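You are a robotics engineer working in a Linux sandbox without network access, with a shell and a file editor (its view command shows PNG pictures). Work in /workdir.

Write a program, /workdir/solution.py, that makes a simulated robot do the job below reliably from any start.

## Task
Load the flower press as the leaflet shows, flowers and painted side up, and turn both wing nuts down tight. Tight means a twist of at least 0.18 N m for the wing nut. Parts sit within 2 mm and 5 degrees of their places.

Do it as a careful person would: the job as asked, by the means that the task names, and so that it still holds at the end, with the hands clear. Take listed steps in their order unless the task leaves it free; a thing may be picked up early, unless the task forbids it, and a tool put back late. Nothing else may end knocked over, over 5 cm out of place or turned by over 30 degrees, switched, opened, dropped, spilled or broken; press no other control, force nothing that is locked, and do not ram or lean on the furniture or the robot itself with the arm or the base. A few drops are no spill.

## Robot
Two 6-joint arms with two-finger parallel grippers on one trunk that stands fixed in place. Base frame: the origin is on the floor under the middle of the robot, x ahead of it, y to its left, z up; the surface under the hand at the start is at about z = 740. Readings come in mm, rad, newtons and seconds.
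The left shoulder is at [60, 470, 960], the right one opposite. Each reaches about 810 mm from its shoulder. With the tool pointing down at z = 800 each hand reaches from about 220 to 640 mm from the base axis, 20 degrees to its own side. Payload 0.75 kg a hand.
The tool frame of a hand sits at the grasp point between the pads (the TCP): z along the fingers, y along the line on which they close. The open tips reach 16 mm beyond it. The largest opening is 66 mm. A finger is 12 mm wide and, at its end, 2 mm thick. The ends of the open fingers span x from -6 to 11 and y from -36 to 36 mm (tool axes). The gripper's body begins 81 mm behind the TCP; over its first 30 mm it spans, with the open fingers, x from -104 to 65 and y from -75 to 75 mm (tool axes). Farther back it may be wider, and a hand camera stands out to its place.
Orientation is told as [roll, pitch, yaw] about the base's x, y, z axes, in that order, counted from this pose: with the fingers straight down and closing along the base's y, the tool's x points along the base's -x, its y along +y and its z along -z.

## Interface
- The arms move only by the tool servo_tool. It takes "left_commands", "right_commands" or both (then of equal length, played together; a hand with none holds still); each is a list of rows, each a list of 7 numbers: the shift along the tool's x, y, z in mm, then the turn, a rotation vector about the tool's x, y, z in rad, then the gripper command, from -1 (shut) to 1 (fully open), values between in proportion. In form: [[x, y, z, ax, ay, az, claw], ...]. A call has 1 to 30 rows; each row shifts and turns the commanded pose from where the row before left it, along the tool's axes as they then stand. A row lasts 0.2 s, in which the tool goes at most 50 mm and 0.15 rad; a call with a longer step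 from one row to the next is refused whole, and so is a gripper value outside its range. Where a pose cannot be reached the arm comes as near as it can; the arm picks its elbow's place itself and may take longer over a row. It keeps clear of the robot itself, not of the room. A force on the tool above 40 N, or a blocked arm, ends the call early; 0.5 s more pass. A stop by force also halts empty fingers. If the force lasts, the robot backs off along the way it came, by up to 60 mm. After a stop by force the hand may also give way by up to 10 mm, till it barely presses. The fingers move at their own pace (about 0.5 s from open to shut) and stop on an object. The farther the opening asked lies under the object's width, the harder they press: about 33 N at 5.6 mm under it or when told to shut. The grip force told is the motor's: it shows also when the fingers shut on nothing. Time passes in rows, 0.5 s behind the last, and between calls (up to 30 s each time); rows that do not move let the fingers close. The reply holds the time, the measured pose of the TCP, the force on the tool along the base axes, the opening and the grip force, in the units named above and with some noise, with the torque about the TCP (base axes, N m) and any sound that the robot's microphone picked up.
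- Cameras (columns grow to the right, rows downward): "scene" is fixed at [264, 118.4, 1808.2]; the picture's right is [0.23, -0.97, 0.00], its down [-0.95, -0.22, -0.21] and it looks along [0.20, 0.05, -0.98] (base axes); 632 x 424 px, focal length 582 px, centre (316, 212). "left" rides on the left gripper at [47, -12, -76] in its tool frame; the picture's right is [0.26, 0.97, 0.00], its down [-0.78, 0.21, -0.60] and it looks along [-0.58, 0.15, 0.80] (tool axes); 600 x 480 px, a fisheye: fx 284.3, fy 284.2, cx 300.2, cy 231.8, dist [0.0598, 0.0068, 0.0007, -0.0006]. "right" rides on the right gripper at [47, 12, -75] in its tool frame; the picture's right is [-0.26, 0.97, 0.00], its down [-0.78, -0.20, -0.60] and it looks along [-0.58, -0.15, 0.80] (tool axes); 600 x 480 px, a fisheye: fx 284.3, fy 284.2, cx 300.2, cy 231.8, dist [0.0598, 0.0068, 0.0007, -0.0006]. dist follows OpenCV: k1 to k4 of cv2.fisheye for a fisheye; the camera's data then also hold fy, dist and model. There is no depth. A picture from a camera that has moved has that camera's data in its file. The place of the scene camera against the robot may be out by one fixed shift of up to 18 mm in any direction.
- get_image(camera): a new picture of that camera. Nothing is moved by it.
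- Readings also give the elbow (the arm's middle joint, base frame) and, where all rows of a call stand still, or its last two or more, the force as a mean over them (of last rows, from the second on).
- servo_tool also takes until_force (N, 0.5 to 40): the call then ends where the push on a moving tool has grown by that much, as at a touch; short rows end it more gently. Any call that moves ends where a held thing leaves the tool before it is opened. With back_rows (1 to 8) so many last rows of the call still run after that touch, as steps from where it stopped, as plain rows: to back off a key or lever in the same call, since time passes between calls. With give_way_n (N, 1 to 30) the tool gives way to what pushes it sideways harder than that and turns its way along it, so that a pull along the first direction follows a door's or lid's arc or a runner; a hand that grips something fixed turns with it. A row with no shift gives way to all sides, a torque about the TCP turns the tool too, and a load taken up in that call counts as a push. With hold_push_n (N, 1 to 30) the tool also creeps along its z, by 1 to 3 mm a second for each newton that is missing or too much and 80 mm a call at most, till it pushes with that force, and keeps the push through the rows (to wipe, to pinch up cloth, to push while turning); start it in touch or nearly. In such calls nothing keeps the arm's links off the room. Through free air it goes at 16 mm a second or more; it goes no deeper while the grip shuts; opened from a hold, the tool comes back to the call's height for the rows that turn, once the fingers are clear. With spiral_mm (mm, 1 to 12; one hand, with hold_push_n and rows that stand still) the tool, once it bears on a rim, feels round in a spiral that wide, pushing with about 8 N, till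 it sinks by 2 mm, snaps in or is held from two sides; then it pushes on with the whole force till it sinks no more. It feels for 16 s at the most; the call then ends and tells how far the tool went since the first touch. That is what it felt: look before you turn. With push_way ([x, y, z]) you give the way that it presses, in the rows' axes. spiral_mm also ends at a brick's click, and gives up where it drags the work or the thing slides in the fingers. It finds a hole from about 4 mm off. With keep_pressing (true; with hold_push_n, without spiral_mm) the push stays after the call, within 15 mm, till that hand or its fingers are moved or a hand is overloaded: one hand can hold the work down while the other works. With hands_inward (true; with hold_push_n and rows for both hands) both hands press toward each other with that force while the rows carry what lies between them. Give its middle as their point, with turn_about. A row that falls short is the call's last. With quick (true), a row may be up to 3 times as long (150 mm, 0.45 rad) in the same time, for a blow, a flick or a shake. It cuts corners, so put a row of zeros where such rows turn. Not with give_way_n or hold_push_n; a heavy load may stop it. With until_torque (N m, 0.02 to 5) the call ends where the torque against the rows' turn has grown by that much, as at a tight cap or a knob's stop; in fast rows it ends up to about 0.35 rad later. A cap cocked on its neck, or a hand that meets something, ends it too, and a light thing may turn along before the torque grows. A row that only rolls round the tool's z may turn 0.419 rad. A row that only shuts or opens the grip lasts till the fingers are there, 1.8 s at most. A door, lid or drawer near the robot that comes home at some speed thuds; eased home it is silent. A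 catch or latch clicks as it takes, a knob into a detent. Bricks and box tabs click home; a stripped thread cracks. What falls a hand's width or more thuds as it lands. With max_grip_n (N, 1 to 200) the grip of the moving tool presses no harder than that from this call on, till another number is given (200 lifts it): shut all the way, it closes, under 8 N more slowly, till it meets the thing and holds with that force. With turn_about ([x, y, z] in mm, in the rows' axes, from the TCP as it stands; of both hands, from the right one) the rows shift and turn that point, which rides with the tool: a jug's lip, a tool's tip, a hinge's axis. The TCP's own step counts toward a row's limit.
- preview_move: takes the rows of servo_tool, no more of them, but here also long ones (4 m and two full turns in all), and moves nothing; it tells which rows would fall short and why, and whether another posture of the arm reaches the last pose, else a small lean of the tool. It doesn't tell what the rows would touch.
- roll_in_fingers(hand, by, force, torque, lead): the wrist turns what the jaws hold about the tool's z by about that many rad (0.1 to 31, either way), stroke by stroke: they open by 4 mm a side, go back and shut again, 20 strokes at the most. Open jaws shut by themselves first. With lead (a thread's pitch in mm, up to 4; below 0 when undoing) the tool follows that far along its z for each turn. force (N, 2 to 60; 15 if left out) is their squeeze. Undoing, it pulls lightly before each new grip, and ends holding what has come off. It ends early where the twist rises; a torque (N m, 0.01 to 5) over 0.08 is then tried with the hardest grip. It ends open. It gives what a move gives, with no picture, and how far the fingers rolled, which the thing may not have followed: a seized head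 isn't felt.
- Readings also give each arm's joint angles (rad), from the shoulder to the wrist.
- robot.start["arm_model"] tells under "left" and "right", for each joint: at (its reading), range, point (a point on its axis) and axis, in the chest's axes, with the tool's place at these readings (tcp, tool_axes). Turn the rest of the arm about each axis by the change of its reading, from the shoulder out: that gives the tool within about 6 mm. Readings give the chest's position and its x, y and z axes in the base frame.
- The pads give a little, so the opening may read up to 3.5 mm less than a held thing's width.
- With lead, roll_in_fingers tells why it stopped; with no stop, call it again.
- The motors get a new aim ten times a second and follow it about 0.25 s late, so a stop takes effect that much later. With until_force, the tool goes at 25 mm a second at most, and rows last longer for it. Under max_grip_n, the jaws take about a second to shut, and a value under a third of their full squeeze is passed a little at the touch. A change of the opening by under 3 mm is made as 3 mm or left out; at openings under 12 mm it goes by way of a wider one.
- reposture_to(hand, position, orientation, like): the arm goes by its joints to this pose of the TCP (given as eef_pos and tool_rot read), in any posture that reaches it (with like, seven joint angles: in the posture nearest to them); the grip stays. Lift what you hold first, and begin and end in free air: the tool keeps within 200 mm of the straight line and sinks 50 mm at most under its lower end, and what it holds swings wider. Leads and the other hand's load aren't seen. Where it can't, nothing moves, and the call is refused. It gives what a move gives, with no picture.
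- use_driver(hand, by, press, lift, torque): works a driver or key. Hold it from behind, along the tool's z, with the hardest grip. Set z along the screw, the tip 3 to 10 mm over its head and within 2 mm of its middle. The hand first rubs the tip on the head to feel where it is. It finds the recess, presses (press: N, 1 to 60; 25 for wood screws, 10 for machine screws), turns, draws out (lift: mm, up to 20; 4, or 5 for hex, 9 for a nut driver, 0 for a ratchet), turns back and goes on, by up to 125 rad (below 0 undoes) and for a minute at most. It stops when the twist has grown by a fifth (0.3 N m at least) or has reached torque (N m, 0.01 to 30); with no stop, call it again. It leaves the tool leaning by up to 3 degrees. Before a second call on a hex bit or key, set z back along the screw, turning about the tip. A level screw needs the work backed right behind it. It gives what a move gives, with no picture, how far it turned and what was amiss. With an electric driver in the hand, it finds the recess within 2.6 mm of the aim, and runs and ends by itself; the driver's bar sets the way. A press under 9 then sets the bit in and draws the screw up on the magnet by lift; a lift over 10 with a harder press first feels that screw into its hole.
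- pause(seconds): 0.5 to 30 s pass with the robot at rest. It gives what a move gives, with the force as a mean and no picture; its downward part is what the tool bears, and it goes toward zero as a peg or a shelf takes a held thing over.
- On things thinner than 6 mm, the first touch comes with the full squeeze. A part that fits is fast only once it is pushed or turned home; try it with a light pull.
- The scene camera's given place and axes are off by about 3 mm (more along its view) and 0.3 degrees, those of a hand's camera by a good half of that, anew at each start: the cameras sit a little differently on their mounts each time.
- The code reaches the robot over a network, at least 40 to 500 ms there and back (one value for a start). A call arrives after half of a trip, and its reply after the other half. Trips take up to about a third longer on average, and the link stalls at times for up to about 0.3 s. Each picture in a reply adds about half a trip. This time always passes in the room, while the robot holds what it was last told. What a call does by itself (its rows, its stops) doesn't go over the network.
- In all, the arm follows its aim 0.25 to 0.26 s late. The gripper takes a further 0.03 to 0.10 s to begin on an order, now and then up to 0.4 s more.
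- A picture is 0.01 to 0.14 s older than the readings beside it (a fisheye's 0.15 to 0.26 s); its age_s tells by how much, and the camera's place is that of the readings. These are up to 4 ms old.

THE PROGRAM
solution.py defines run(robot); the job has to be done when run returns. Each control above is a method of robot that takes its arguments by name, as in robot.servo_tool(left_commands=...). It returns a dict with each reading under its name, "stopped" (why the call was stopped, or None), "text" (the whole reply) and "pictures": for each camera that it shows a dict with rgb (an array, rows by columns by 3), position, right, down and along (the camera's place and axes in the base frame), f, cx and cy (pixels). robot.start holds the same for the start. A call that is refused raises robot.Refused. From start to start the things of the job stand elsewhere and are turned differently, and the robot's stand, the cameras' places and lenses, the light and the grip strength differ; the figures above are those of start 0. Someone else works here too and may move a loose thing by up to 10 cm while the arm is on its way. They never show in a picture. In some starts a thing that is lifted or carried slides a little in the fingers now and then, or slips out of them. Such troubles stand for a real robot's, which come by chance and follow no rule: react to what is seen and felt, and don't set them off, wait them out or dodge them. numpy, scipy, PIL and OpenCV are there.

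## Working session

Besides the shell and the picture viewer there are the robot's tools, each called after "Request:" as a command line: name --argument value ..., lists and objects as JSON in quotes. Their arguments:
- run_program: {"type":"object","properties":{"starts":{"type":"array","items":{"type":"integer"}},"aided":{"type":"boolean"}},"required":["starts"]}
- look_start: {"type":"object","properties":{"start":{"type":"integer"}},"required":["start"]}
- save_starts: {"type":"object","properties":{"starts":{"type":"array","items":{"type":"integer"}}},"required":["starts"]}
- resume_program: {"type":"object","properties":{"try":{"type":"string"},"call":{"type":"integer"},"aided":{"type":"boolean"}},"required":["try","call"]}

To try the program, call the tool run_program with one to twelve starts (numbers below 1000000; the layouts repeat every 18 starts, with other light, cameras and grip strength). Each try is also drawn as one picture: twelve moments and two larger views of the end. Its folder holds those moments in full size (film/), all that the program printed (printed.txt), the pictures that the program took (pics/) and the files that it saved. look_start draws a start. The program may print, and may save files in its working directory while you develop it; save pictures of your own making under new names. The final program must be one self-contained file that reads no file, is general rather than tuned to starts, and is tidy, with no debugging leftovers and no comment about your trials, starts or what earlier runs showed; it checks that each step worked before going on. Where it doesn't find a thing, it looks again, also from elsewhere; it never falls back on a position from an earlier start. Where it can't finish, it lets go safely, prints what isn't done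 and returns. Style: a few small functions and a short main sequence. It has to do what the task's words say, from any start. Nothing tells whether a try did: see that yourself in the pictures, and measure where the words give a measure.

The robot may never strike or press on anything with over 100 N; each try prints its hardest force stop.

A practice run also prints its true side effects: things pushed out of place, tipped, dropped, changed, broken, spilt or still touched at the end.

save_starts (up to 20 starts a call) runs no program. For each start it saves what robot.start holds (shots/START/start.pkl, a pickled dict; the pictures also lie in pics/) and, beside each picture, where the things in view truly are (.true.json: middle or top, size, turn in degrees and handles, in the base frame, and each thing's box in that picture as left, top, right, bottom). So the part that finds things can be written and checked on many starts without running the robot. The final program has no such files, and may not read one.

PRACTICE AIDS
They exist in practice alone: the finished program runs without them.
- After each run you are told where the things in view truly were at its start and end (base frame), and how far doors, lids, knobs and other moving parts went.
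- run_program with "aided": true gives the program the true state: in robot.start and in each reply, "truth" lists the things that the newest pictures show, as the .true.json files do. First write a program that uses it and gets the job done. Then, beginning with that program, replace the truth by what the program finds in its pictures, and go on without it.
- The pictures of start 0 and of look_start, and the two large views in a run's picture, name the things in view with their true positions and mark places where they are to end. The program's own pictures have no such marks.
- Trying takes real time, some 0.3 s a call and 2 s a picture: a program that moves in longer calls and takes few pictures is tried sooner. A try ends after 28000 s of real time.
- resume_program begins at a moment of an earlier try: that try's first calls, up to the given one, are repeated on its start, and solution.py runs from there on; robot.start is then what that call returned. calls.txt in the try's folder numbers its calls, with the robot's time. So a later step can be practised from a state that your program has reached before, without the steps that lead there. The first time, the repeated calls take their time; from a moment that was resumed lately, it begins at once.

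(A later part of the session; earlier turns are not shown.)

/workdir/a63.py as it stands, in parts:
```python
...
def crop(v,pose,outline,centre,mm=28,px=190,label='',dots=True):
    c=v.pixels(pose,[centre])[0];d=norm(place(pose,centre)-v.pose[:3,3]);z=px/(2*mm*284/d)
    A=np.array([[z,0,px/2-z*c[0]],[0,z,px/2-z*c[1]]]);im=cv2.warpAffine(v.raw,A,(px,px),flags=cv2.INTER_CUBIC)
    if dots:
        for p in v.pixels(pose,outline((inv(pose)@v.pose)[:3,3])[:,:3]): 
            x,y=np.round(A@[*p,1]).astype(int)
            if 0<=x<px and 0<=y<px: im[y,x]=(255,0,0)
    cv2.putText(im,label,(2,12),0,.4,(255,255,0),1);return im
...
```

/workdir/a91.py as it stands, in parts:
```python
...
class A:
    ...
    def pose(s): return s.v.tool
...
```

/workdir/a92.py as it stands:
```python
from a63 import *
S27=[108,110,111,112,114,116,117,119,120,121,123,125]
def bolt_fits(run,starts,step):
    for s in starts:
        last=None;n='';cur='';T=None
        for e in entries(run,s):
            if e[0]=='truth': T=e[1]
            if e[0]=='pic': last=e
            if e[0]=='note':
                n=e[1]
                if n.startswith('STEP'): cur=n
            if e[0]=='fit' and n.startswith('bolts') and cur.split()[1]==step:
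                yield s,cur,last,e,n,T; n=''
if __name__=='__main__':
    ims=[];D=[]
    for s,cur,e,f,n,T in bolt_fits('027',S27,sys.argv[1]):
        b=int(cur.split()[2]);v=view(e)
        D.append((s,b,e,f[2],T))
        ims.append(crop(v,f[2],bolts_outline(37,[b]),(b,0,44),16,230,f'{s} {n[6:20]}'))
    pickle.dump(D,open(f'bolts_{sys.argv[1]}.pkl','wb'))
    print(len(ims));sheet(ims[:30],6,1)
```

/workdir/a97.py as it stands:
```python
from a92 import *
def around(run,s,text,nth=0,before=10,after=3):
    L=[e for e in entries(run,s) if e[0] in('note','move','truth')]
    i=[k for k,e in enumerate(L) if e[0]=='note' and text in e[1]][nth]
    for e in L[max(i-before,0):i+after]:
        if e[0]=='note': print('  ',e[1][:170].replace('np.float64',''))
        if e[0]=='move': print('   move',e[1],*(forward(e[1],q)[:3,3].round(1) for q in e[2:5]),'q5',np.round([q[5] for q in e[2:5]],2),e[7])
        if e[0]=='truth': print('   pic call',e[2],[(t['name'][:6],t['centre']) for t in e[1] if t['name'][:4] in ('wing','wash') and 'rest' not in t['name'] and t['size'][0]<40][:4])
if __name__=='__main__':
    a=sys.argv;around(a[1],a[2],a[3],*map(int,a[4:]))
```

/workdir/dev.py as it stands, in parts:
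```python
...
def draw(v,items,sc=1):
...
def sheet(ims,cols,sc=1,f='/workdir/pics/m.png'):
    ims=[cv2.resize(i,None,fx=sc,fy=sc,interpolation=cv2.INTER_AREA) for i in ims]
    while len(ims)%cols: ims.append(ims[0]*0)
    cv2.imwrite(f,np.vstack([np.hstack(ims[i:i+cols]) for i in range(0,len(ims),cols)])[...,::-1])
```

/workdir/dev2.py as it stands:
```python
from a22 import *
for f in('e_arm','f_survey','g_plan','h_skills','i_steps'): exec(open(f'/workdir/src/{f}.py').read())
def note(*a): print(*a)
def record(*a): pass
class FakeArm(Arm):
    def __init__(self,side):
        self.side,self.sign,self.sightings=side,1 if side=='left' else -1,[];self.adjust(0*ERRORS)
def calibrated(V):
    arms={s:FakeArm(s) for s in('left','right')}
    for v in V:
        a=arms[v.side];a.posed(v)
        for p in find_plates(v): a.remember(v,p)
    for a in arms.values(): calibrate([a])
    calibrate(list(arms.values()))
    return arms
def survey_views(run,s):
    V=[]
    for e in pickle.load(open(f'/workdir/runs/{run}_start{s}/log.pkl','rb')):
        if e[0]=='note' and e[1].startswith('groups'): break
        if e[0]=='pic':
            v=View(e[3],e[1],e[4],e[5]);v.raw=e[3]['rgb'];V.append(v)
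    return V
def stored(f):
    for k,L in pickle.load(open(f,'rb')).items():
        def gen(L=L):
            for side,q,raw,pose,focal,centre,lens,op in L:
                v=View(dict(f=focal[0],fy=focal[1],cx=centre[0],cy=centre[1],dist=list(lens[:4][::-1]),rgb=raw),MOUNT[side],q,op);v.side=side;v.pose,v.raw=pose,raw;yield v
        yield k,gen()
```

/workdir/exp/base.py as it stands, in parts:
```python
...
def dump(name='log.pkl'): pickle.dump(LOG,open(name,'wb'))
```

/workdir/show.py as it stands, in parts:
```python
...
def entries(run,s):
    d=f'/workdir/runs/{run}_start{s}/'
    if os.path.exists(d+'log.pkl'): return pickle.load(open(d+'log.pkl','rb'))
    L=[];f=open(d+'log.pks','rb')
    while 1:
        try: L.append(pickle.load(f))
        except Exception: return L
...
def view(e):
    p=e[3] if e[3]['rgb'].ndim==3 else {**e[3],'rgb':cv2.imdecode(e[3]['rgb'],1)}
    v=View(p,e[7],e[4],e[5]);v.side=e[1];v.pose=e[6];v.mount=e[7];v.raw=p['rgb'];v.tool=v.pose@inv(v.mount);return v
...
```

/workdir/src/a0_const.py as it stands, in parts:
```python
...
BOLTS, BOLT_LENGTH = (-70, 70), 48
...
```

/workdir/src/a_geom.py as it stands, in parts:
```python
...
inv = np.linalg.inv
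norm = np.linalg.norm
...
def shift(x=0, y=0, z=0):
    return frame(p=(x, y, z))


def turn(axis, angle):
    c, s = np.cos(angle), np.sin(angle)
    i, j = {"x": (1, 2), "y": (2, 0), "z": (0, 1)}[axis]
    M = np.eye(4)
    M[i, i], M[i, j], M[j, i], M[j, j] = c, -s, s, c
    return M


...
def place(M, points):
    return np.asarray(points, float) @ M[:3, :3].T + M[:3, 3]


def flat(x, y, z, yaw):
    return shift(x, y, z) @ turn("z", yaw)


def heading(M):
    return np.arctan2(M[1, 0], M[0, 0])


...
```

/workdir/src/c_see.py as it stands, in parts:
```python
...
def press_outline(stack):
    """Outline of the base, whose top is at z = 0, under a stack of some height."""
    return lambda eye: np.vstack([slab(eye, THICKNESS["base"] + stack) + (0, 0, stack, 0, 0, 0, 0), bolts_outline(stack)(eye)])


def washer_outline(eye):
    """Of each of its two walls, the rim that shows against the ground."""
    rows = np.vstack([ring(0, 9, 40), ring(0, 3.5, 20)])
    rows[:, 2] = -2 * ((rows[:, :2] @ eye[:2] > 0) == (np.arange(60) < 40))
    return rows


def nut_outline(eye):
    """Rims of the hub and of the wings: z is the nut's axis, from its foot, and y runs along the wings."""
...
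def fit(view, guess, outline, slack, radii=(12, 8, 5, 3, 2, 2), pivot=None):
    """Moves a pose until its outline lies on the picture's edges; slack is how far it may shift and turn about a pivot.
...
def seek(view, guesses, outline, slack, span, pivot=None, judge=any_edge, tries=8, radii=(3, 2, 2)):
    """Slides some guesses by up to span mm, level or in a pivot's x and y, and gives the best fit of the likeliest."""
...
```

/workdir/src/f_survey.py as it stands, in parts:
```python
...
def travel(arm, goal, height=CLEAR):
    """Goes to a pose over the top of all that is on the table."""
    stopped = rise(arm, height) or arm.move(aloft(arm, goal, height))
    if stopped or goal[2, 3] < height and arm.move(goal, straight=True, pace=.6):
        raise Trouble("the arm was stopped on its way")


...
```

View /workdir/pics/m.png

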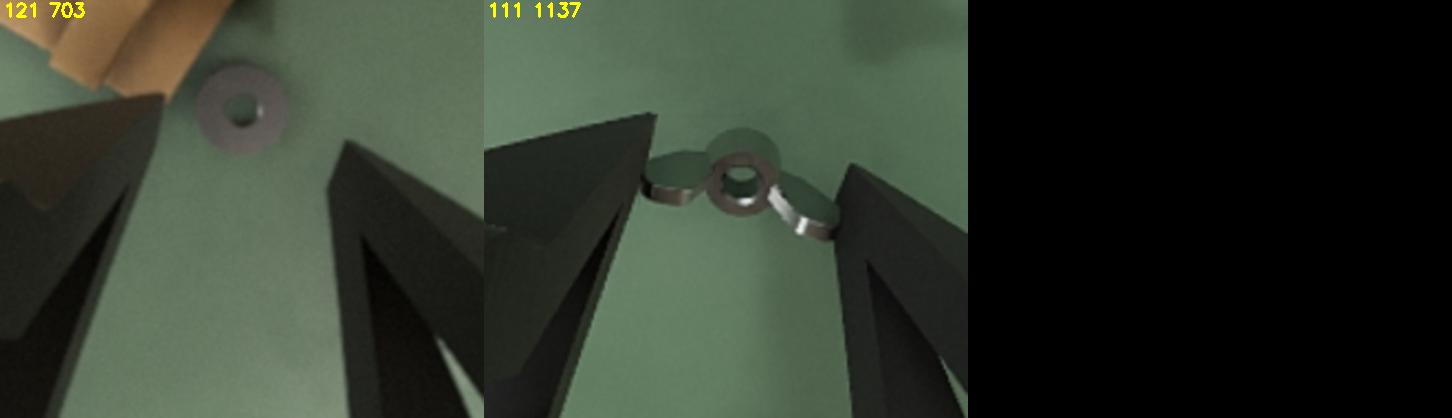

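```bash
cd /workdir && awk '/call 1672/{f=1} f' runs/027_start108/notes.txt | grep -v "^small.*None" | sed -e 's/np.float64//g' -e 's/  */ /g' | cut -c1-170 | head -40; for s in 108 110 111 112 114 116 117 119 120 121 123 125; do echo "=== $s"; awk '/STEP add_washer/{exit} 1' runs/027_start$s/notes.txt | grep -E "^(STEP|TROUBLE|stopped|width)" | grep -B1 -E "^(TROUBLE|stopped|width)" | sed -e 's/; the commanded pose.*//' | grep -v '^--' | cut -c1-190; done
```

```text
STEP add_washer -70 t 3787.5 call 1672
press [-0.58 0.26 -0.89 -0.6 -0.26 -1.23] 0.58
seated [-1.61 -5.02 0.09] 0.28 0.54
plan None
TROUBLE found no way to take a washer
small [279.66 195.06 739.97] ('nut', (0.52), array([279.61, 195.71, 740.05]), (1.0))
small [ 369.87 -106.37 740.1 ] ('nut', (0.64), array([ 370.15, -106.3 , 739.81]), (1.0))
small [294.3 -61.77 750. ] ('washer', (0.84), array([291.28, -66.46, 743.81]), (0.97))
groups {'washer': 1} [('base', 0.87, 254.0, 5.0, 754.0), ('nut', 0.52, 280.0, 196.0, 740.0), ('nut', 0.64, 370.0, -106.0, 740.0), ('washer', 0.84, 291.0, -66.0, 744.0)]
groups {'washer': 1} [('nut', 0.52, 280.0, 196.0, 740.0), ('nut', 0.64, 370.0, -106.0, 740.0), ('washer', 0.84, 291.0, -66.0, 744.0), ('base', 0.89, 254.0, 5.0, 754.0)]
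small [301.29 -55.18 750. ] ('washer', (0.87), array([291.12, -65.92, 741.65]), (1.0))
small [307.17 -74.97 750. ] ('washer', (0.86), array([291.38, -66.75, 743.92]), (0.97))
groups {'washer': 1} [('nut', 0.52, 280.0, 196.0, 740.0), ('nut', 0.64, 370.0, -106.0, 740.0), ('washer', 0.84, 291.0, -66.0, 744.0), ('base', 0.89, 254.0, 5.0, 754.0)]
STEP add_washer -70 t 4478.2 call 1956
press [-3.33 -0.43 0.21 -0.48 0.09 -7.71] 0.57
seated [ 0.66 -3.56 -0.1 ] 0.27 0.46
plan ('right', 'washer', array([291., -66., 744.]), 0.0, (5.1), array([253., -69., 798.]))
press [ 3.43 0.44 -0.14 0.29 0.08 6.97] 0.83
press [-0.2 -0.19 -0.37 1.19 0.12 2.44] 0.76
bolts [ 0.43 -0.59 0. 0.01 -0. 0. ]
refit washer [-0.19 -0.2 -0.03 -0.5 -0.37 -1.19] 0.71
refit washer [ 0.72 0.18 -0.14 1.66 5.14 3.9 ] 0.72
at grasp [-0.43 0.15 0.42 1.1 0.48 -1.99]
in hand washer [ -1.9 -0.28 0.01 -4.18 -25.63 -0.03] 0.65 15.7 [ 0.08 -0.4 14.19]
in hand washer [ 0.97 0.64 0.02 4. -110.86 0.9 ] 0.63 15.7 [ 0.71 0.22 13.92]
lined up 0 [-0.19 0.11] [4.19]
in hand washer [-0.31 -0.32 0.03 -2.47 24.06 -0.34] 0.67 15.7 [ 0.47 -0.08 13.99]
SUNK washer [6.] 0.015 [-1.8, -6.7, -2.1]
press [ -0.61 9.93 0.61 0.43 0.58 -101.92] 0.76
seated [-2.5 -4.18 -0.01] 0.27 0.62
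press [ 0.11 0.24 0.32 0.36 0.51 -13.28] 0.83
seated [ 0.55 -5.49 -0.02] 0.31 0.25
press [-0.11 0.1 0.25 0.55 0.16 -0.86] 0.79
seated [-5.52 0.1 0.09] 0.29 0.17
TROUBLE the washer does not lie around its bolt
small [279.61 195.71 740.05] ('nut', (0.54), array([279.26, 195.27, 739.95]), (1.0))
small [ 370.15 -106.3 739.81] ('nut', (0.45), array([ 369.15, -106.33, 739.83]), (1.0))
small [287.75 -41.69 750. ] ('washer', (0.82), array([284.58, -38.73, 743.96]), (0.97))
groups {'washer': 1} [('base', 0.86, 245.0, 5.0, 754.0), ('nut', 0.54, 279.0, 195.0, 740.0), ('nut', 0.45, 369.0, -106.0, 740.0), ('washer', 0.82, 285.0, -39.0, 744.0)]
groups {'washer': 1} [('nut', 0.54, 279.0, 195.0, 740.0), ('nut', 0.45, 369.0, -106.0, 740.0), ('washer', 0.82, 285.0, -39.0, 744.0), ('base', 0.86, 245.0, 6.0, 754.0)]
=== 108
=== 110
STEP clear_site - t 241.5 call 96
TROUBLE the nut is not in the fingers
=== 111
STEP clear_site - t 202.3 call 81
TROUBLE the nut is not where it was
STEP clear_site - t 285.6 call 120
TROUBLE the nut is not where it was
STEP add_layer daisy t 748.3 call 317
stopped right stopped in row 6 (right hand): the held thing left the tool
TROUBLE the daisy did not come up
STEP add_layer pad t 1128.5 call 504
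stopped right stopped in row 6 (right hand): the held thing left the tool
TROUBLE the pad did not come up
=== 112
STEP clear_site - t 228.3 call 93
TROUBLE the wing nut is not where it was put
=== 114
STEP survey - t 0.0 call 0
stopped right None ["right hand out of reach, approached as far as the arm can: row 3 (row 3: the arm would meet the robot's body; short by 4.0 mm and 0.0 rad)"]
TROUBLE the arm was stopped on its way
STEP clear_site - t 451.2 call 201
stopped left None ['left hand out of reach, approached as far as the arm can: row 3 (row 3: joint 2 at its end (1 is at the shoulder); short by 4.0 mm and 0.035 rad)']
stopped left None ['left hand out of reach, approached as far as the arm can: row 6 (row 6: joint 2 at its end (1 is at the shoulder); short by 4.0 mm and 0.017 rad)']
STEP add_layer fern t 1044.1 call 517
stopped right stopped in row 6 (right hand): the held thing left the tool
TROUBLE the fern did not come up
=== 116
STEP add_layer violet t 569.7 call 274
stopped left stopped in row 9 (left hand): the held thing left the tool
TROUBLE the arm was stopped on its way
=== 117
STEP bring_base - t 774.1 call 321
TROUBLE the base is not in the fingers
=== 119
=== 120
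STEP add_layer fern t 1181.0 call 534
TROUBLE the fern did not go onto the press
=== 121
=== 123
STEP clear_site - t 585.0 call 255
TROUBLE the nut is not where it was
=== 125
STEP clear_site - t 285.4 call 109
TROUBLE the nut is not where it was
STEP clear_site - t 311.9 call 118
TROUBLE the nut is not where it was
```

```bash
cd /workdir && python show.py 027 108 'STEP add_washer' 4 '[4,5,6,7,8,9]' 220 130 380 290 2.9 3; for s in 110 112 114 117 120 123 125; do echo == $s; awk '/STEP add_layer/{exit} 1' runs/027_start$s/notes.txt | grep -v "^small.*None" | grep -B7 -m1 "^TROUBLE" | sed -e 's/np.float64//g' -e 's/  */ /g' | cut -c1-200; done
```

```text
== 110
set down [ 0.05 0.06 0.32 -1.63 -2.15 0.82]
small [ 391. -135. 747.] 0.0 ('nut', (0.68), array([ 388.59, -137.29, 746.8 ]), (0.0))
plan ('right', 'nut', array([ 389., -137., 747.]), 0, (2.2), array([ 400., -135., 741.]))
refit nut [ 0.2 -0.9 -0.54 2.25 1.49 341.18] 0.63
refit nut [ 0.1 0.12 0.19 0.01 0.77 333.37] 0.7
at grasp [-0.63 0.6 -0.4 -2.84 -0.36 -2.6 ]
in hand nut [ -0.13 0.26 0.02 12.11 261.75 -3.64] 0.2 2.0 [14.29 -0.47 15.78]
TROUBLE the nut is not in the fingers
== 112
plan ('left', 'nut', array([361., 189., 750.]), 0, (0.6), array([346., 210., 747.]))
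refit nut [ 0.37 -0.87 -0.83 -11.44 -11.7 -6.63] 0.46
refit nut [ 0.02 1.98 -0.43 60.2 -10.42 366.36] 0.46
at grasp [-0.37 0.32 2.1 -0.54 -0.63 4.47]
in hand nut [ 0.8 0.72 0.01 4.78 402.35 -8.74] 0.53 32.6 [-8.24 0.54 9.59]
in hand nut [-0.03 0.05 0.1 1.19 15.21 -8.65] 0.57 32.6 [-8.29 0.69 9.85]
set down [-0.66 -0.41 0.11 3.54 -1.41 0.91]
TROUBLE the wing nut is not where it was put
== 114
STEP survey - t 0.0 call 0
calibrated 21 6 [-0.3 0.1 -0.7 0. -0.8 -1. 0.3 -0.3 1.9 0.4 0.5 0.2 -0.2 0. 0.6 0.2 0.6] [1.41 2.16 9.42]
calibrated 16 4 [-0.6 -0.3 0.1 0.5 0. -1.5 -0.5 1.2 -1.8 -0.6 -0.3 -0.3 0. -0.1 0.2 -0.2 0.2] [1.26 1.76 6.65]
calibrated 43 8 [-0.4 -0. -0.6 0. -0.8 -1. 0.4 -0.4 1.9 0.4 0.4 0.1 -0.1 0.7 0.6 0.2 0.6 -0.6 -0.2 0.1 0.5 0. -1.5 -0.5 1.1 -1.8 -0.6 -0.2 -0.2 0.1 -0.7 0.2 -0.2 0.2] [ 1.47 2.02 12.07]
stopped right None ["right hand out of reach, approached as far as the arm can: row 3 (row 3: the arm would meet the robot's body; short by 4.0 mm and 0.0 rad)"]
TROUBLE the arm was stopped on its way
== 117
plan None
STEP bring_base - t 774.1 call 321
plan ('left', 'base', array([466., 4., 754.]), 0.0, (5.0), array([273., -75., 754.]))
refit base [-4.73 -1.01 -1.01 1.41 0.74 0.68] 0.84
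refit base [0.43 0.41 0.08 2.89 1.97 0.24] 0.87
at grasp [-0.03 -0.7 0.49 3.83 -0.5 1. ]
in hand base [ -6.5 -3.96 -1.02 13.81 84.86 -78.21] 0.15 4.8 [ 56.04 -43.26 33.96]
TROUBLE the base is not in the fingers
== 120
== 123
groups {'washer': 1} [('nut', 0.66, 338.0, 360.0, 750.0), ('nut', 0.65, 418.0, 193.0, 747.0), ('washer', 0.56, 398.0, 76.0, 750.0), ('base', 0.92, 523.0, 97.0, 754.0), ('daisy', 0.96, 430.0, -140.0, 7
small [332.92 139.21 750. ] ('washer', (0.79), array([338.99, 143.82, 752.36]), (0.61))
groups {} [('nut', 0.66, 338.0, 360.0, 750.0), ('nut', 0.65, 418.0, 193.0, 747.0), ('washer', 0.56, 398.0, 76.0, 750.0), ('base', 0.92, 523.0, 97.0, 754.0), ('daisy', 0.96, 430.0, -140.0, 757.0), ('bo
STEP clear_site - t 585.0 call 255
plan None
plan ('left', 'nut', array([338., 360., 750.]), 0, (0.7), array([319., 339., 747.]))
refit nut [ -0.14 0.53 -0.1 -10.79 -7.88 -7.01] 0.45
TROUBLE the nut is not where it was
== 125
small [616.3 124.34 750. ] ('nut', (0.53), array([608.22, 125.01, 746.63]), (-0.01))
small [398.86 87.58 750. ] ('washer', (0.52), array([400.53, 81.99, 750.27]), (0.82))
small [454.25 27.69 750. ] ('washer', (0.81), array([450.02, 26.73, 755.7 ]), (1.0))
groups {} [('base', 0.82, 528.0, 81.0, 754.0), ('violet', 0.96, 456.0, 505.0, 758.0), ('daisy', 0.96, 398.0, -182.0, 757.0), ('board', 0.95, 678.0, -392.0, 751.0), ('fern', 0.95, 385.0, -98.0, 757.0),
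STEP clear_site - t 285.4 call 109
plan ('right', 'nut', array([329., -5., 750.]), 0, (9.8), array([ 280., -345., 744.]))
refit nut [ 1.2 4.78 -2.16 -0. 0. 340. ] 0.0
TROUBLE the nut is not where it was
```

View /workdir/pics/m.png

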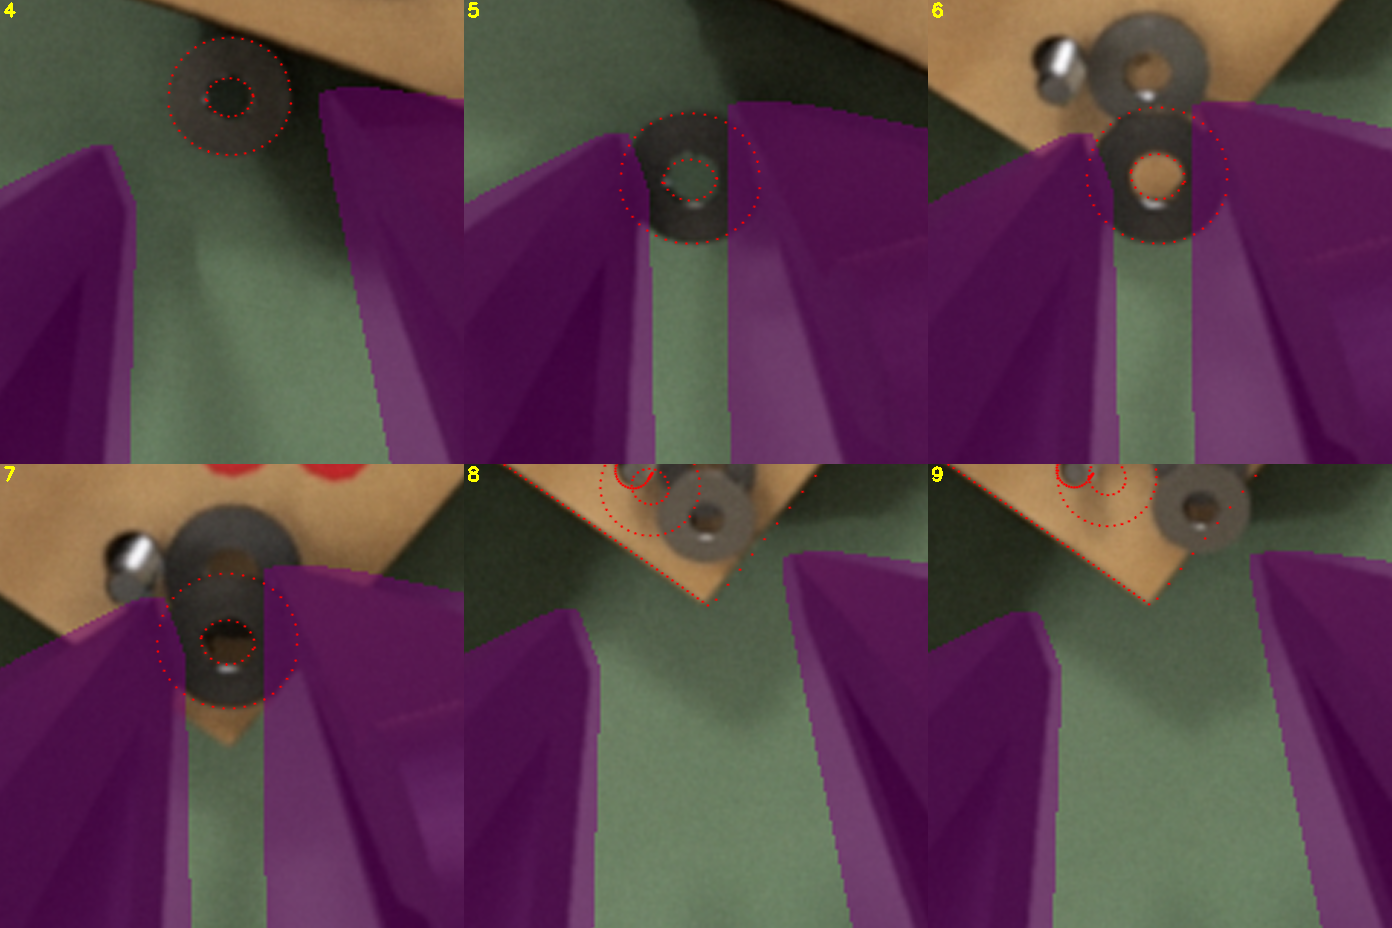

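```bash
cd /workdir
awk '/STEP tighten/{f=1} f' runs/027_start119/notes.txt | grep -v -E "^(small|press)" | sed -e 's/np.float64//g' -e 's/  */ /g' | cut -c1-150 | head -34; python a97.py 027 114 'would meet' 0 3 2;  python a97.py 027 111 'would meet' 0 4 2; python a97.py 027 125 'would meet' 0 4 2; python a97.py 027 114 'joint 2' 0 3 2; python a97.py 027 112 'nut is not where it was' 1 8 1 | grep -v refit
```

```text
STEP tighten -70 t 1604.1 call 774
nut [-0.3 0.5 0.1] in tool [-1.2 -1.1 46.2] 1.81 0.75 [([282.0, 3.0, 771.0], -90.0), ([281.0, -67.0, 807.0], -166.0)]
nut [-0. 0.4 0.4] in tool [-1.6 1.1 19.6] -1.96 0.61 [([282.0, 3.0, 771.0], -91.0), ([281.0, -67.0, 807.0], -22.0)]
nut [-0. 0.4 0.3] in tool [-1.2 0.9 19.8] -1.94 0.62 [([281.0, 3.0, 771.0], -91.0), ([280.0, -67.0, 806.0], 159.0)]
nut [0. 0.4 0.5] in tool [ 0.4 0.1 19. ] -1.9 0.58 [([281.0, 3.0, 771.0], -91.0), ([280.0, -67.0, 806.0], -18.0)]
nut [0.1 0.4 0.4] in tool [-1.2 0.1 19.7] -1.86 0.52 [([281.0, 3.0, 771.0], -91.0), ([279.0, -67.0, 805.0], 164.0)]
nut [0. 0.6 0.6] in tool [ 0.6 0.2 19.1] -1.94 0.61 [([281.0, 3.0, 771.0], -91.0), ([279.0, -67.0, 805.0], -21.0)]
nut [-0. 1. 0.5] in tool [-0.7 0.1 19.2] -1.91 0.58 [([281.0, 3.0, 771.0], -91.0), ([279.0, -67.0, 804.0], 161.0)]
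nut [-0.2 0.6 0.8] in tool [ 0.3 0.2 19.2] -1.92 0.62 [([281.0, 3.0, 771.0], -91.0), ([279.0, -67.0, 804.0], -20.0)]
nut [0.2 0.2 0.5] in tool [-0.4 -0.1 20.1] -1.87 0.62 [([281.0, 3.0, 771.0], -91.0), ([279.0, -67.0, 803.0], 164.0)]
nut [4.3 0.5 0.7] in tool [-0.7 0.3 19.4] -1.93 0.63 [([281.0, 3.0, 771.0], -91.0), ([279.0, -67.0, 803.0], -20.0)]
nut [0. 0.5 0.7] in tool [-0.5 -0.2 19.6] -1.86 0.6 [([280.0, 3.0, 771.0], -92.0), ([279.0, -67.0, 802.0], 163.0)]
nut [0.2 1. 0.2] in tool [-0.2 -0.2 20.9] -1.85 0.47 [([280.0, 3.0, 771.0], -92.0), ([278.0, -67.0, 802.0], -16.0)]
nut [0.1 0.4 0.1] in tool [ 0.4 0. 21.4] -1.82 0.45 [([280.0, 3.0, 771.0], -92.0), ([278.0, -67.0, 801.0], 165.0)]
stopped right stopped in row 4 (right hand): the held thing left the tool; the commanded pose is now the measured one []
nut [ 4.1 -0.3 0.1] in tool [ 2. 2.5 22.5] -2.0 0.35 [([280.0, 3.0, 771.0], -92.0), ([278.0, -67.0, 801.0], -14.0)]
stopped right stopped in row 8 (right hand): the torque grew by the amount asked; the commanded pose is now the measured one []
 roll t 2021.4 lag [23. 0.] q5 0.37 Tz 0.13 w 21.1 4.8 stopped in row 8 (right hand): the torque grew by the amount asked; th 
 roll t 2022.5 lag [ 9. 22.] q5 0.38 Tz 0.44 w 21.1 4.6 
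 roll t 2023.6 lag [ 9. 33.] q5 0.4 Tz 0.59 w 21.6 6.3 
stopped right stopped in row 5 (right hand): the held thing left the tool; the commanded pose is now the measured one []
TIGHT after 14
STEP tighten 70 t 2036.0 call 935
nut [-1.9 -3.2 -0.2] in tool [-2. -3.7 46.4] 2.02 0.19 [([279.0, 2.0, 771.0], -92.0), ([276.0, -68.0, 801.0], -86.0)]
TROUBLE the wing nut is not on its bolt
groups {} [('base', 0.78, 272.0, 0.0, 754.0)]
STEP tighten 70 t 2141.9 call 988
nut [-2.2 -1.8 -0.3] in tool [-0.6 -5.1 44. ] 2.04 0.2 [([280.0, 2.0, 771.0], -92.0), ([277.0, -68.0, 801.0], -86.0)]
TROUBLE the wing nut is not on its bolt
groups {} [('base', 0.79, 273.0, 0.0, 754.0)]
STEP tighten 70 t 2266.4 call 1042
nut [2.8 0.3 0.1] in tool [ 0.8 3.5 44.9] 2.56 0.23 [([278.0, 1.0, 771.0], -92.0), ([276.0, -69.0, 801.0], -86.0)]
TROUBLE the wing nut is not on its bolt
groups {} [('base', 0.76, 271.0, -0.0, 754.0)]
   small [ 208.38 -153.88  750.  ] None
   move right [ 218.1 -163.   839.4] [ 218.3 -163.1  869.7] [ 219.3 -161.7  868.7] q5 [-1.16 -1.16 -1.16] [2.7, 8.2, -1.3]
   move right [ 219.3 -161.7  868.7] [ 195.  -522.8  869.5] [ 196.6 -523.9  870.7] q5 [-1.16  0.08  0.08] [-3.7, 1.0, 0.0]
   stopped right None ["right hand out of reach, approached as far as the arm can: row 3 (row 3: the arm would meet the robot's body; short by 4.0 mm and 0.0 rad)"]
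   move right [ 196.6 -523.9  870.7] [ 195.2 -522.2  839.4] [ 194.6 -520.9  842.1] q5 [0.08 0.08 0.1 ] [0.0, -1.5, 7.6]
   move left [215.3 139.4 867.5] [192.  387.2 889.2] [192.1 387.8 890.4] q5 [1.26 0.02 0.02] [0.4, 0.4, 3.6]
   pic call 1732 [('washer', [249.0, -76.0, 791.0]), ('washer', [249.0, 64.0, 791.0]), ('wing n', [262.0, -53.0, 797.0]), ('wing n', [191.0, 387.0, 892.0])]
   small [209.63 381.15 750.  ] None
   move left [192.1 387.8 890.4] [194.4 494.1 869.1] [195.7 495.4 871.4] q5 [0.02 0.68 0.69] [-1.9, -0.2, 3.5]
   stopped left None ["left hand out of reach, approached as far as the arm can: row 3 (row 3: the arm would meet the robot's body; short by 16.0 mm and 0.0 rad)"]
   move left [195.7 495.4 871.4] [194.3 494.6 839.1] [194.7 494.3 854.5] q5 [0.69 0.68 0.68] [-0.4, 0.9, 7.7]
   small [ 220.75 -646.64  750.  ] None
   move right [ 223.9 -634.5  838.2] [ 222.5 -635.6  880.3] [ 221.5 -634.2  879.7] q5 [1.36 1.36 1.37] [-1.7, 2.0, -1.7]
   move right [ 221.5 -634.2  879.7] [ 329.7 -476.4  980. ] [ 328.9 -477.1  979.5] q5 [1.37 0.11 0.12] [0.5, -1.1, -2.4]
   move left [329.  467.3 979.7] [197.8 518.9 868.1] [199.6 519.2 868.5] q5 [-0.04 -0.04 -0.04] [-1.3, 0.2, 4.4]
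   stopped left None ["left hand out of reach, approached as far as the arm can: row 3 (row 3: the arm would meet the robot's body; short by 5.0 mm and 0.0 rad)"]
   move left [199.6 519.2 868.5] [197.8 518.9 838.2] [198.2 518.  842.1] q5 [-0.04 -0.04 -0.05] [-0.5, 2.1, 8.4]
   move left [ 384.8 -130.4  849.8] [ 385.8 -130.1  787. ] [ 386.1 -131.1  787.1] q5 [0.75 0.8  0.8 ] [-1.7, 1.7, -0.8]
   pic call 221 [('washer', [481.0, 147.0, 755.0]), ('washer', [457.0, 49.0, 755.0]), ('wing n', [408.0, 95.0, 747.0]), ('wing n', [383.0, -139.0, 777.0])]
   in hand nut [  -0.29   -0.38    0.06   -5.09 -135.51    8.26] 0.64 32.6 [10.57  0.49 18.95]
   stopped left None ['left hand out of reach, approached as far as the arm can: row 3 (row 3: joint 2 at its end (1 is at the shoulder); short by 4.0 mm and 0.035 rad)']
   move left [ 386.1 -131.1  787.1] [ 382.2 -123.3  767.8] [ 385.  -131.1  783.5] q5 [0.8  0.65 0.76] [-16.3, 26.5, 2.8]
   move right [263.6 -62.9 830.9] [263.6 -63.  849.8] [263.2 -63.3 846.8] q5 [-2.4 -2.4 -2.4] [-0.7, -2.5, -3.8]
   move right [263.2 -63.3 846.8] [ 389.4 -131.2  850.2] [ 387.9 -130.1  849.9] q5 [-2.4  -0.84 -0.84] [0.8, 1.5, -0.9]
   move right [ 387.9 -130.1  849.9] [ 389.4 -131.1  818.1] [ 390.4 -129.9  820.2] q5 [-0.84 -0.84 -0.84] [-4.2, -3.0, -0.4]
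   pic call 807 [('washer', [268.0, -75.0, 791.0]), ('washer', [276.0, 64.0, 791.0]), ('wing n', [392.0, -141.0, 749.0]), ('wing n', [288.0, -177.0, 749.0])]
   move right [ 390.4 -129.9  820.2] [ 389.3 -131.7  781.1] [ 389.6 -132.3  781.3] q5 [-0.84 -0.83 -0.84] [-5.8, -5.2, -1.0]
   pic call 809 [('washer', [268.0, -75.0, 791.0]), ('washer', [276.0, 64.0, 791.0]), ('wing n', [315.0, -147.0, 749.0]), ('wing n', [288.0, -177.0, 749.0])]
   TROUBLE the nut is not where it was
```

```bash
cd /workdir && cat > a99.py <<'E'
from a92 import *
ims=[];M=[]
for s in S27:
    last=None;n=''
    for e in entries('027',s):
        if e[0]=='truth': T=e[1];call=e[2]
        if e[0]=='pic': last=e
        if e[0]=='note': n=e[1]
        if e[0]=='fit' and n.startswith('press'):
            m=float(n.split()[-1]);M.append(m)
            if m<.56:
                print(s,call,n,[(t['centre'],t['yaw']) for t in T if 'base' in t['name']],e[2][:2,3].round(),np.degrees(heading(e[2])).round())
                im=draw(view(last),[('',e[2],press_outline(e[1]))],1)[:400];cv2.putText(im,f'{s} {call} {m}',(3,16),0,.6,(255,255,0),2);ims.append(im)
            n=''
print(len(M),np.percentile(M,[1,5,20,50]));sheet(ims[:12],4,.6)
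E
python a99.py
```

```text
110 1194 press [  -1.21   -9.38    0.35    0.19    0.77 -111.11] 0.4 [([289.0, -2.0, 771.0], -98.0)] [286.  -2.] 83.0
112 918 press [ 2.25  2.15  0.51  0.05 -0.29 -7.04] 0.31 [([272.0, -8.0, 771.0], 75.0)] [261.  -0.] 86.0
112 1070 press [ -4.26  -4.3   -0.16   0.28  -0.06 -39.7 ] 0.51 [([273.0, -8.0, 771.0], 73.0)] [266.  -9.] 72.0
119 799 press [-0.45  0.82 -1.59 -0.21 -0.34 -5.9 ] 0.55 [([282.0, 3.0, 771.0], -91.0)] [275.   3.] 89.0
119 824 press [-0.1   0.17 -1.57  0.11 -1.05 -2.36] 0.55 [([281.0, 3.0, 771.0], -91.0)] [274.   2.] 89.0
119 840 press [ 0.13  0.01 -0.98  0.09 -0.59 -0.88] 0.54 [([281.0, 3.0, 771.0], -91.0)] [274.   3.] 89.0
119 916 press [-6.71  0.69 -1.06 -0.24 -0.41  8.06] 0.53 [([280.0, 3.0, 771.0], -92.0)] [272.  -4.] 89.0
266 [0.52 0.58 0.7  0.78]
```

View /workdir/pics/m.png

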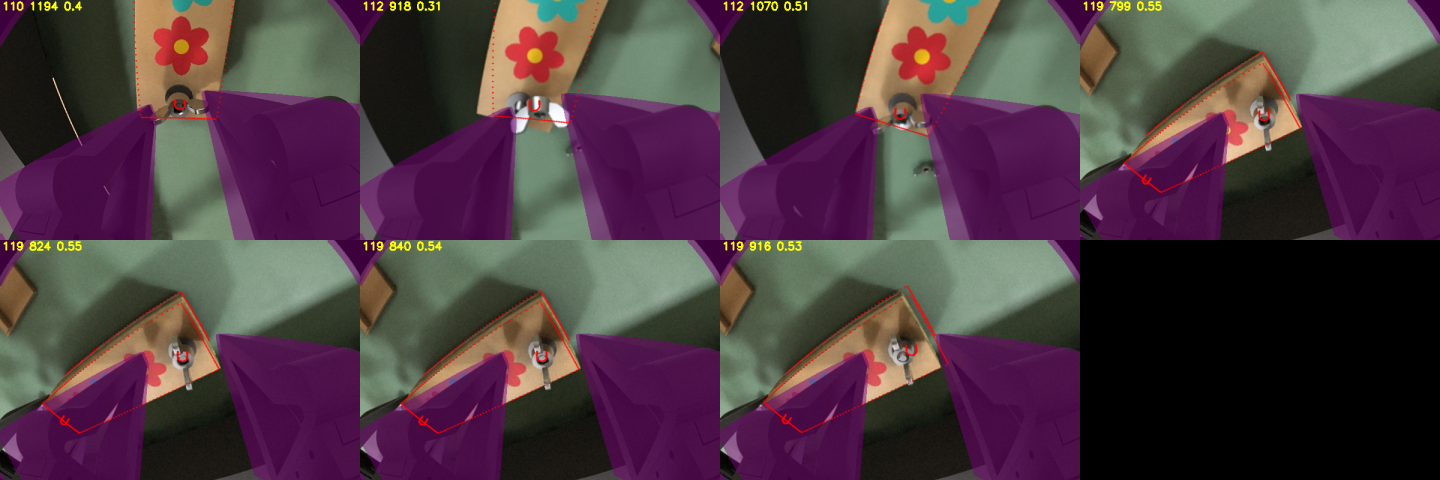

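```bash
cd /workdir && cat > a100.py <<'E'
from a92 import *
# views that show a bolt with a washer, with or without a nut
D=[]
for s in [110,111,112,114,116,117,119,120,123,125]:
    on=False;rows=[];base=None
    for e in entries('027',s):
        if e[0]=='note' and e[1].startswith('STEP start_nut'): on=True
        if e[0]=='truth': T=e[1];call=e[2]
        if e[0]=='pic' and on and e[5]>40:
            B=[t for t in T if 'base' in t['name']]
            if not B: continue
            P=flat(*B[0]['centre'][:2],754,np.radians(B[0]['yaw'])%np.pi)
            for b in BOLTS:
                p=place(P,(b,0,44));c=place(inv(e[6]),p)
                if c[2]<185 and c[2]>60 and norm(c[:2])/c[2]<.55 and c[1]/c[2]<.12:
                    N=[t for t in T if 'wing' in t['name'] and norm(np.array(t['centre'][:2])-p[:2])<14 and t['centre'][2]>785]
                    rows.append((s,call,b,e,P,N[0]['centre'] if N else None,round(norm(np.array(N[0]['centre'][:2])-p[:2]),1) if N else None))
    yes=[r for r in rows if r[5]];no=[r for r in rows if not r[5]]
    D+=yes[::max(len(yes)//9,1)]+no[::max(len(no)//5,1)]
pickle.dump(D,open('onbolt.pkl','wb'));print(len(D),sum(bool(r[5]) for r in D))
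E
python a100.py; cat > a101.py <<'E'
from a92 import *
D=pickle.load(open('onbolt.pkl','rb'));ims=[]
def wings(eye):
    rows=nut_outline(eye);return rows[abs(rows[:,1])>9.5]
for s,call,b,e,P,N,off in D:
    v=view(e)
    p0,_,m0=seek(v,[P@turn('z',y) for y in (0,-.02,.02)],press_outline(37),(5,5,.2,.003,.003,.05),14,radii=(5,3,2,2))
    seat=p0@shift(b,0,39)
    w,_,mw=seek(v,[seat],lambda eye:washer_outline(eye)[:40],(1,1,.5,.003,.003,.01),7)
    n,_,mn=seek(v,[seat@shift(z=z)@turn('z',yaw) for yaw in np.arange(0,np.pi,.1) for z in (0,3,6)],nut_outline,(1,1,1,.01,.01,.1),5)
    mg=fit(v,n,wings,[1e-3]*6,(2,))[2]
    print(s,call,b,'d',int(norm(seat[:3,3]-v.pose[:3,3])),'press %.2f'%m0,'washer %.2f'%mw,'nut %.2f wings %.2f'%(mn,mg),(inv(seat)@n)[:3,3].round(0),N and N[2],off)
    if N and mn<.5 or not N and mn>.3: ims.append(crop(v,n,nut_outline,(0,0,9),28,200,f'{s} {call} {mn:.2f} {mg:.2f}'))
sheet(ims[:28],7,1)
E
python a101.py | sort -k14,14n | awk '{print}' | cut -c1-110
```

```text
75 32
110 1051 -70 d 120 press 0.63 washer 0.81 nut 0.24 wings 0.23 [-1. -3.  3.] None None
110 1161 -70 d 180 press 0.75 washer 0.83 nut 0.23 wings 0.22 [ 5. -3. -0.] None None
110 1161 70 d 196 press 0.75 washer 0.00 nut 0.00 wings 0.00 [3. 4. 0.] None None
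110 1165 -70 d 119 press 0.59 washer 0.83 nut 0.25 wings 0.21 [ 3. -4. -0.] None None
110 1728 -70 d 119 press 0.76 washer 0.60 nut 0.65 wings 0.58 [-1. -1.  6.] 807.0 0.2
110 1733 -70 d 143 press 0.16 washer 0.00 nut 0.00 wings 0.00 [-5.  5.  0.] 807.0 0.2
110 615 -70 d 121 press 0.68 washer 0.81 nut 0.25 wings 0.18 [ 4. -5.  0.] None None
111 1121 -70 d 130 press 0.65 washer 0.83 nut 0.25 wings 0.11 [ 1. -3. -0.] None None
111 1258 70 d 197 press 0.58 washer 0.78 nut 0.38 wings 0.16 [-2. -2. -0.] None None
111 1261 -70 d 123 press 0.63 washer 0.79 nut 0.22 wings 0.17 [ 1. -3. -0.] None None
111 1641 -70 d 203 press 0.74 washer 0.00 nut 0.00 wings 0.00 [-5.  5.  3.] None None
111 1644 -70 d 127 press 0.61 washer 0.83 nut 0.29 wings 0.37 [ 5. -5.  6.] None None
111 800 -70 d 121 press 0.66 washer 0.81 nut 0.26 wings 0.11 [ 1. -5.  6.] None None
112 1041 -70 d 121 press 0.81 washer 0.83 nut 0.27 wings 0.28 [-1. -3. -0.] None None
112 1073 -70 d 156 press 0.75 washer 0.83 nut 0.23 wings 0.17 [ 1. -4.  3.] None None
112 1117 70 d 125 press 0.65 washer 0.83 nut 0.29 wings 0.22 [ 1. -4.  6.] None None
112 709 -70 d 122 press 0.84 washer 0.83 nut 0.24 wings 0.18 [-2. -2. -0.] None None
112 798 -70 d 194 press 0.70 washer 0.81 nut 0.41 wings 0.40 [-5. -5.  0.] None None
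112 802 -70 d 122 press 0.80 washer 0.77 nut 0.20 wings 0.15 [-1. -1. -0.] None None
112 880 -70 d 120 press 0.77 washer 0.83 nut 0.23 wings 0.17 [-0. -3.  6.] None None
114 1055 -70 d 198 press 0.77 washer 0.74 nut 0.71 wings 0.61 [-2. -1.  0.] 807.0 0.6
114 1059 -70 d 129 press 0.70 washer 0.54 nut 0.77 wings 0.71 [1. 1. 6.] 807.0 0.6
114 1356 -70 d 127 press 0.73 washer 0.58 nut 0.80 wings 0.73 [-0.  0.  6.] 807.0 0.3
114 1830 -70 d 126 press 0.70 washer 0.54 nut 0.82 wings 0.70 [-0.  0.  6.] 807.0 0.3
114 2137 -70 d 137 press 0.81 washer 0.00 nut 0.00 wings 0.00 [-5.  5. -0.] 807.0 0.2
114 2195 -70 d 127 press 0.80 washer 0.58 nut 0.69 wings 0.61 [-1. -1.  6.] 807.0 1.2
114 771 -70 d 127 press 0.75 washer 0.83 nut 0.22 wings 0.22 [ 4. -5.  3.] None None
116 597 -70 d 121 press 0.55 washer 0.83 nut 0.27 wings 0.22 [-0. -5.  6.] None None
116 673 -70 d 191 press 0.68 washer 0.76 nut 0.47 wings 0.47 [-2. -3.  6.] None None
116 677 -70 d 121 press 0.71 washer 0.79 nut 0.22 wings 0.18 [-2. -3.  3.] None None
116 969 70 d 199 press 0.78 washer 0.79 nut 0.54 wings 0.52 [ 1. -3.  6.] None None
116 972 -70 d 124 press 0.73 washer 0.83 nut 0.29 wings 0.38 [5. 1. 0.] None None
117 1149 -70 d 193 press 0.62 washer 0.59 nut 0.52 wings 0.48 [-3.  1.  0.] 806.0 4.5
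117 1153 -70 d 124 press 0.68 washer 0.67 nut 0.43 wings 0.36 [-1.  3.  0.] 806.0 4.5
117 812 -70 d 124 press 0.87 washer 0.83 nut 0.24 wings 0.11 [-0. -4.  6.] None None
119 1006 70 d 134 press 0.81 washer 0.83 nut 0.21 wings 0.12 [ 5. -1. -0.] None None
119 1055 70 d 135 press 0.80 washer 0.83 nut 0.22 wings 0.16 [ 2. -4. -0.] None None
119 1104 70 d 135 press 0.82 washer 0.83 nut 0.22 wings 0.15 [-5. -2. -0.] None None
119 1154 70 d 134 press 0.81 washer 0.83 nut 0.20 wings 0.19 [-1. -4. -0.] None None
119 1204 70 d 136 press 0.83 washer 0.83 nut 0.21 wings 0.10 [-1. -4. -0.] None None
119 667 -70 d 125 press 0.75 washer 0.75 nut 0.28 wings 0.28 [-2. -2. -0.] None None
119 701 -70 d 164 press 0.76 washer 0.54 nut 0.79 wings 0.74 [ 0. -0.  6.] 807.0 1.0
119 707 70 d 124 press 0.76 washer 0.83 nut 0.31 wings 0.24 [ 2. -5.  6.] None None
119 741 70 d 172 press 0.68 washer 0.83 nut 0.30 wings 0.29 [-1. -4.  6.] None None
119 789 -70 d 137 press 0.62 washer 0.56 nut 0.76 wings 0.61 [-0.  0.  6.] 807.0 1.0
119 799 -70 d 111 press 0.53 washer 0.54 nut 0.72 wings 0.63 [-1.  0.  7.] 807.0 0.2
119 807 -70 d 110 press 0.52 washer 0.56 nut 0.65 wings 0.50 [3. 0. 6.] 806.0 0.2
119 816 -70 d 109 press 0.48 washer 0.52 nut 0.67 wings 0.53 [3. 0. 6.] 806.0 0.2
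119 824 -70 d 110 press 0.49 washer 0.56 nut 0.66 wings 0.42 [-1. -0.  6.] 805.0 0.8
119 832 -70 d 109 press 0.51 washer 0.65 nut 0.73 wings 0.65 [-1. -0.  6.] 805.0 0.8
119 840 -70 d 109 press 0.53 washer 0.58 nut 0.67 wings 0.46 [-1. -1.  6.] 804.0 0.8
119 848 -70 d 109 press 0.55 washer 0.62 nut 0.71 wings 0.57 [-1. -1.  5.] 804.0 0.8
119 856 -70 d 109 press 0.49 washer 0.60 nut 0.66 wings 0.41 [-0. -0.  3.] 803.0 0.8
119 864 -70 d 108 press 0.57 washer 0.56 nut 0.74 wings 0.59 [ 4. -0.  3.] 803.0 0.8
119 877 -70 d 108 press 0.52 washer 0.60 nut 0.67 wings 0.40 [-0. -0.  3.] 802.0 1.4
119 890 -70 d 108 press 0.59 washer 0.62 nut 0.58 wings 0.48 [-1.  0.  1.] 802.0 0.4
119 903 -70 d 107 press 0.50 washer 0.58 nut 0.60 wings 0.39 [-1. -1.  3.] 801.0 0.4
119 916 -70 d 109 press 0.44 washer 0.54 nut 0.62 wings 0.46 [-1. -1.  3.] 801.0 0.4
119 952 70 d 136 press 0.77 washer 0.83 nut 0.23 wings 0.20 [ 0. -4. -0.] None None
120 1258 -70 d 120 press 0.75 washer 0.83 nut 0.24 wings 0.15 [-3. -3. -0.] None None
120 1615 -70 d 125 press 0.79 washer 0.62 nut 0.31 wings 0.28 [ 3.  1. -0.] 804.0 8.9
120 1648 -70 d 158 press 0.78 washer 0.56 nut 0.85 wings 0.77 [-1.  1.  3.] 807.0 0.8
120 2006 70 d 102 press 0.73 washer 0.82 nut 0.22 wings 0.21 [-3.  3.  6.] None None
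120 827 -70 d 122 press 0.73 washer 0.83 nut 0.24 wings 0.17 [ 1. -4.  3.] None None
120 915 -70 d 190 press 0.74 washer 0.83 nut 0.36 wings 0.43 [-4. -4.  0.] None None
120 919 -70 d 122 press 0.80 washer 0.83 nut 0.22 wings 0.19 [ 4. -1. -0.] None None
123 752 -70 d 124 press 0.71 washer 0.83 nut 0.25 wings 0.18 [ 5. -3.  6.] None None
123 788 -70 d 156 press 0.82 washer 0.50 nut 0.82 wings 0.72 [ 1. -0.  6.] 807.0 0.4
123 794 70 d 122 press 0.76 washer 0.83 nut 0.20 wings 0.10 [-1.  3. -0.] None None
125 1326 -70 d 125 press 0.76 washer 0.83 nut 0.26 wings 0.23 [3. 1. 3.] None None
125 1621 70 d 198 press 0.78 washer 0.78 nut 0.40 wings 0.51 [ 4. -3.  3.] None None
125 1624 -70 d 124 press 0.70 washer 0.52 nut 0.29 wings 0.26 [4. 3. 3.] 806.0 3.4
125 2068 -70 d 199 press 0.80 washer 0.00 nut 0.00 wings 0.00 [-5.  5.  3.] 801.0 1.4
125 2071 -70 d 122 press 0.76 washer 0.52 nut 0.73 wings 0.65 [-0. -1. -0.] 801.0 1.4
125 2381 -70 d 126 press 0.74 washer 0.58 nut 0.74 wings 0.66 [-1. -1.  0.] 801.0 0.2
```

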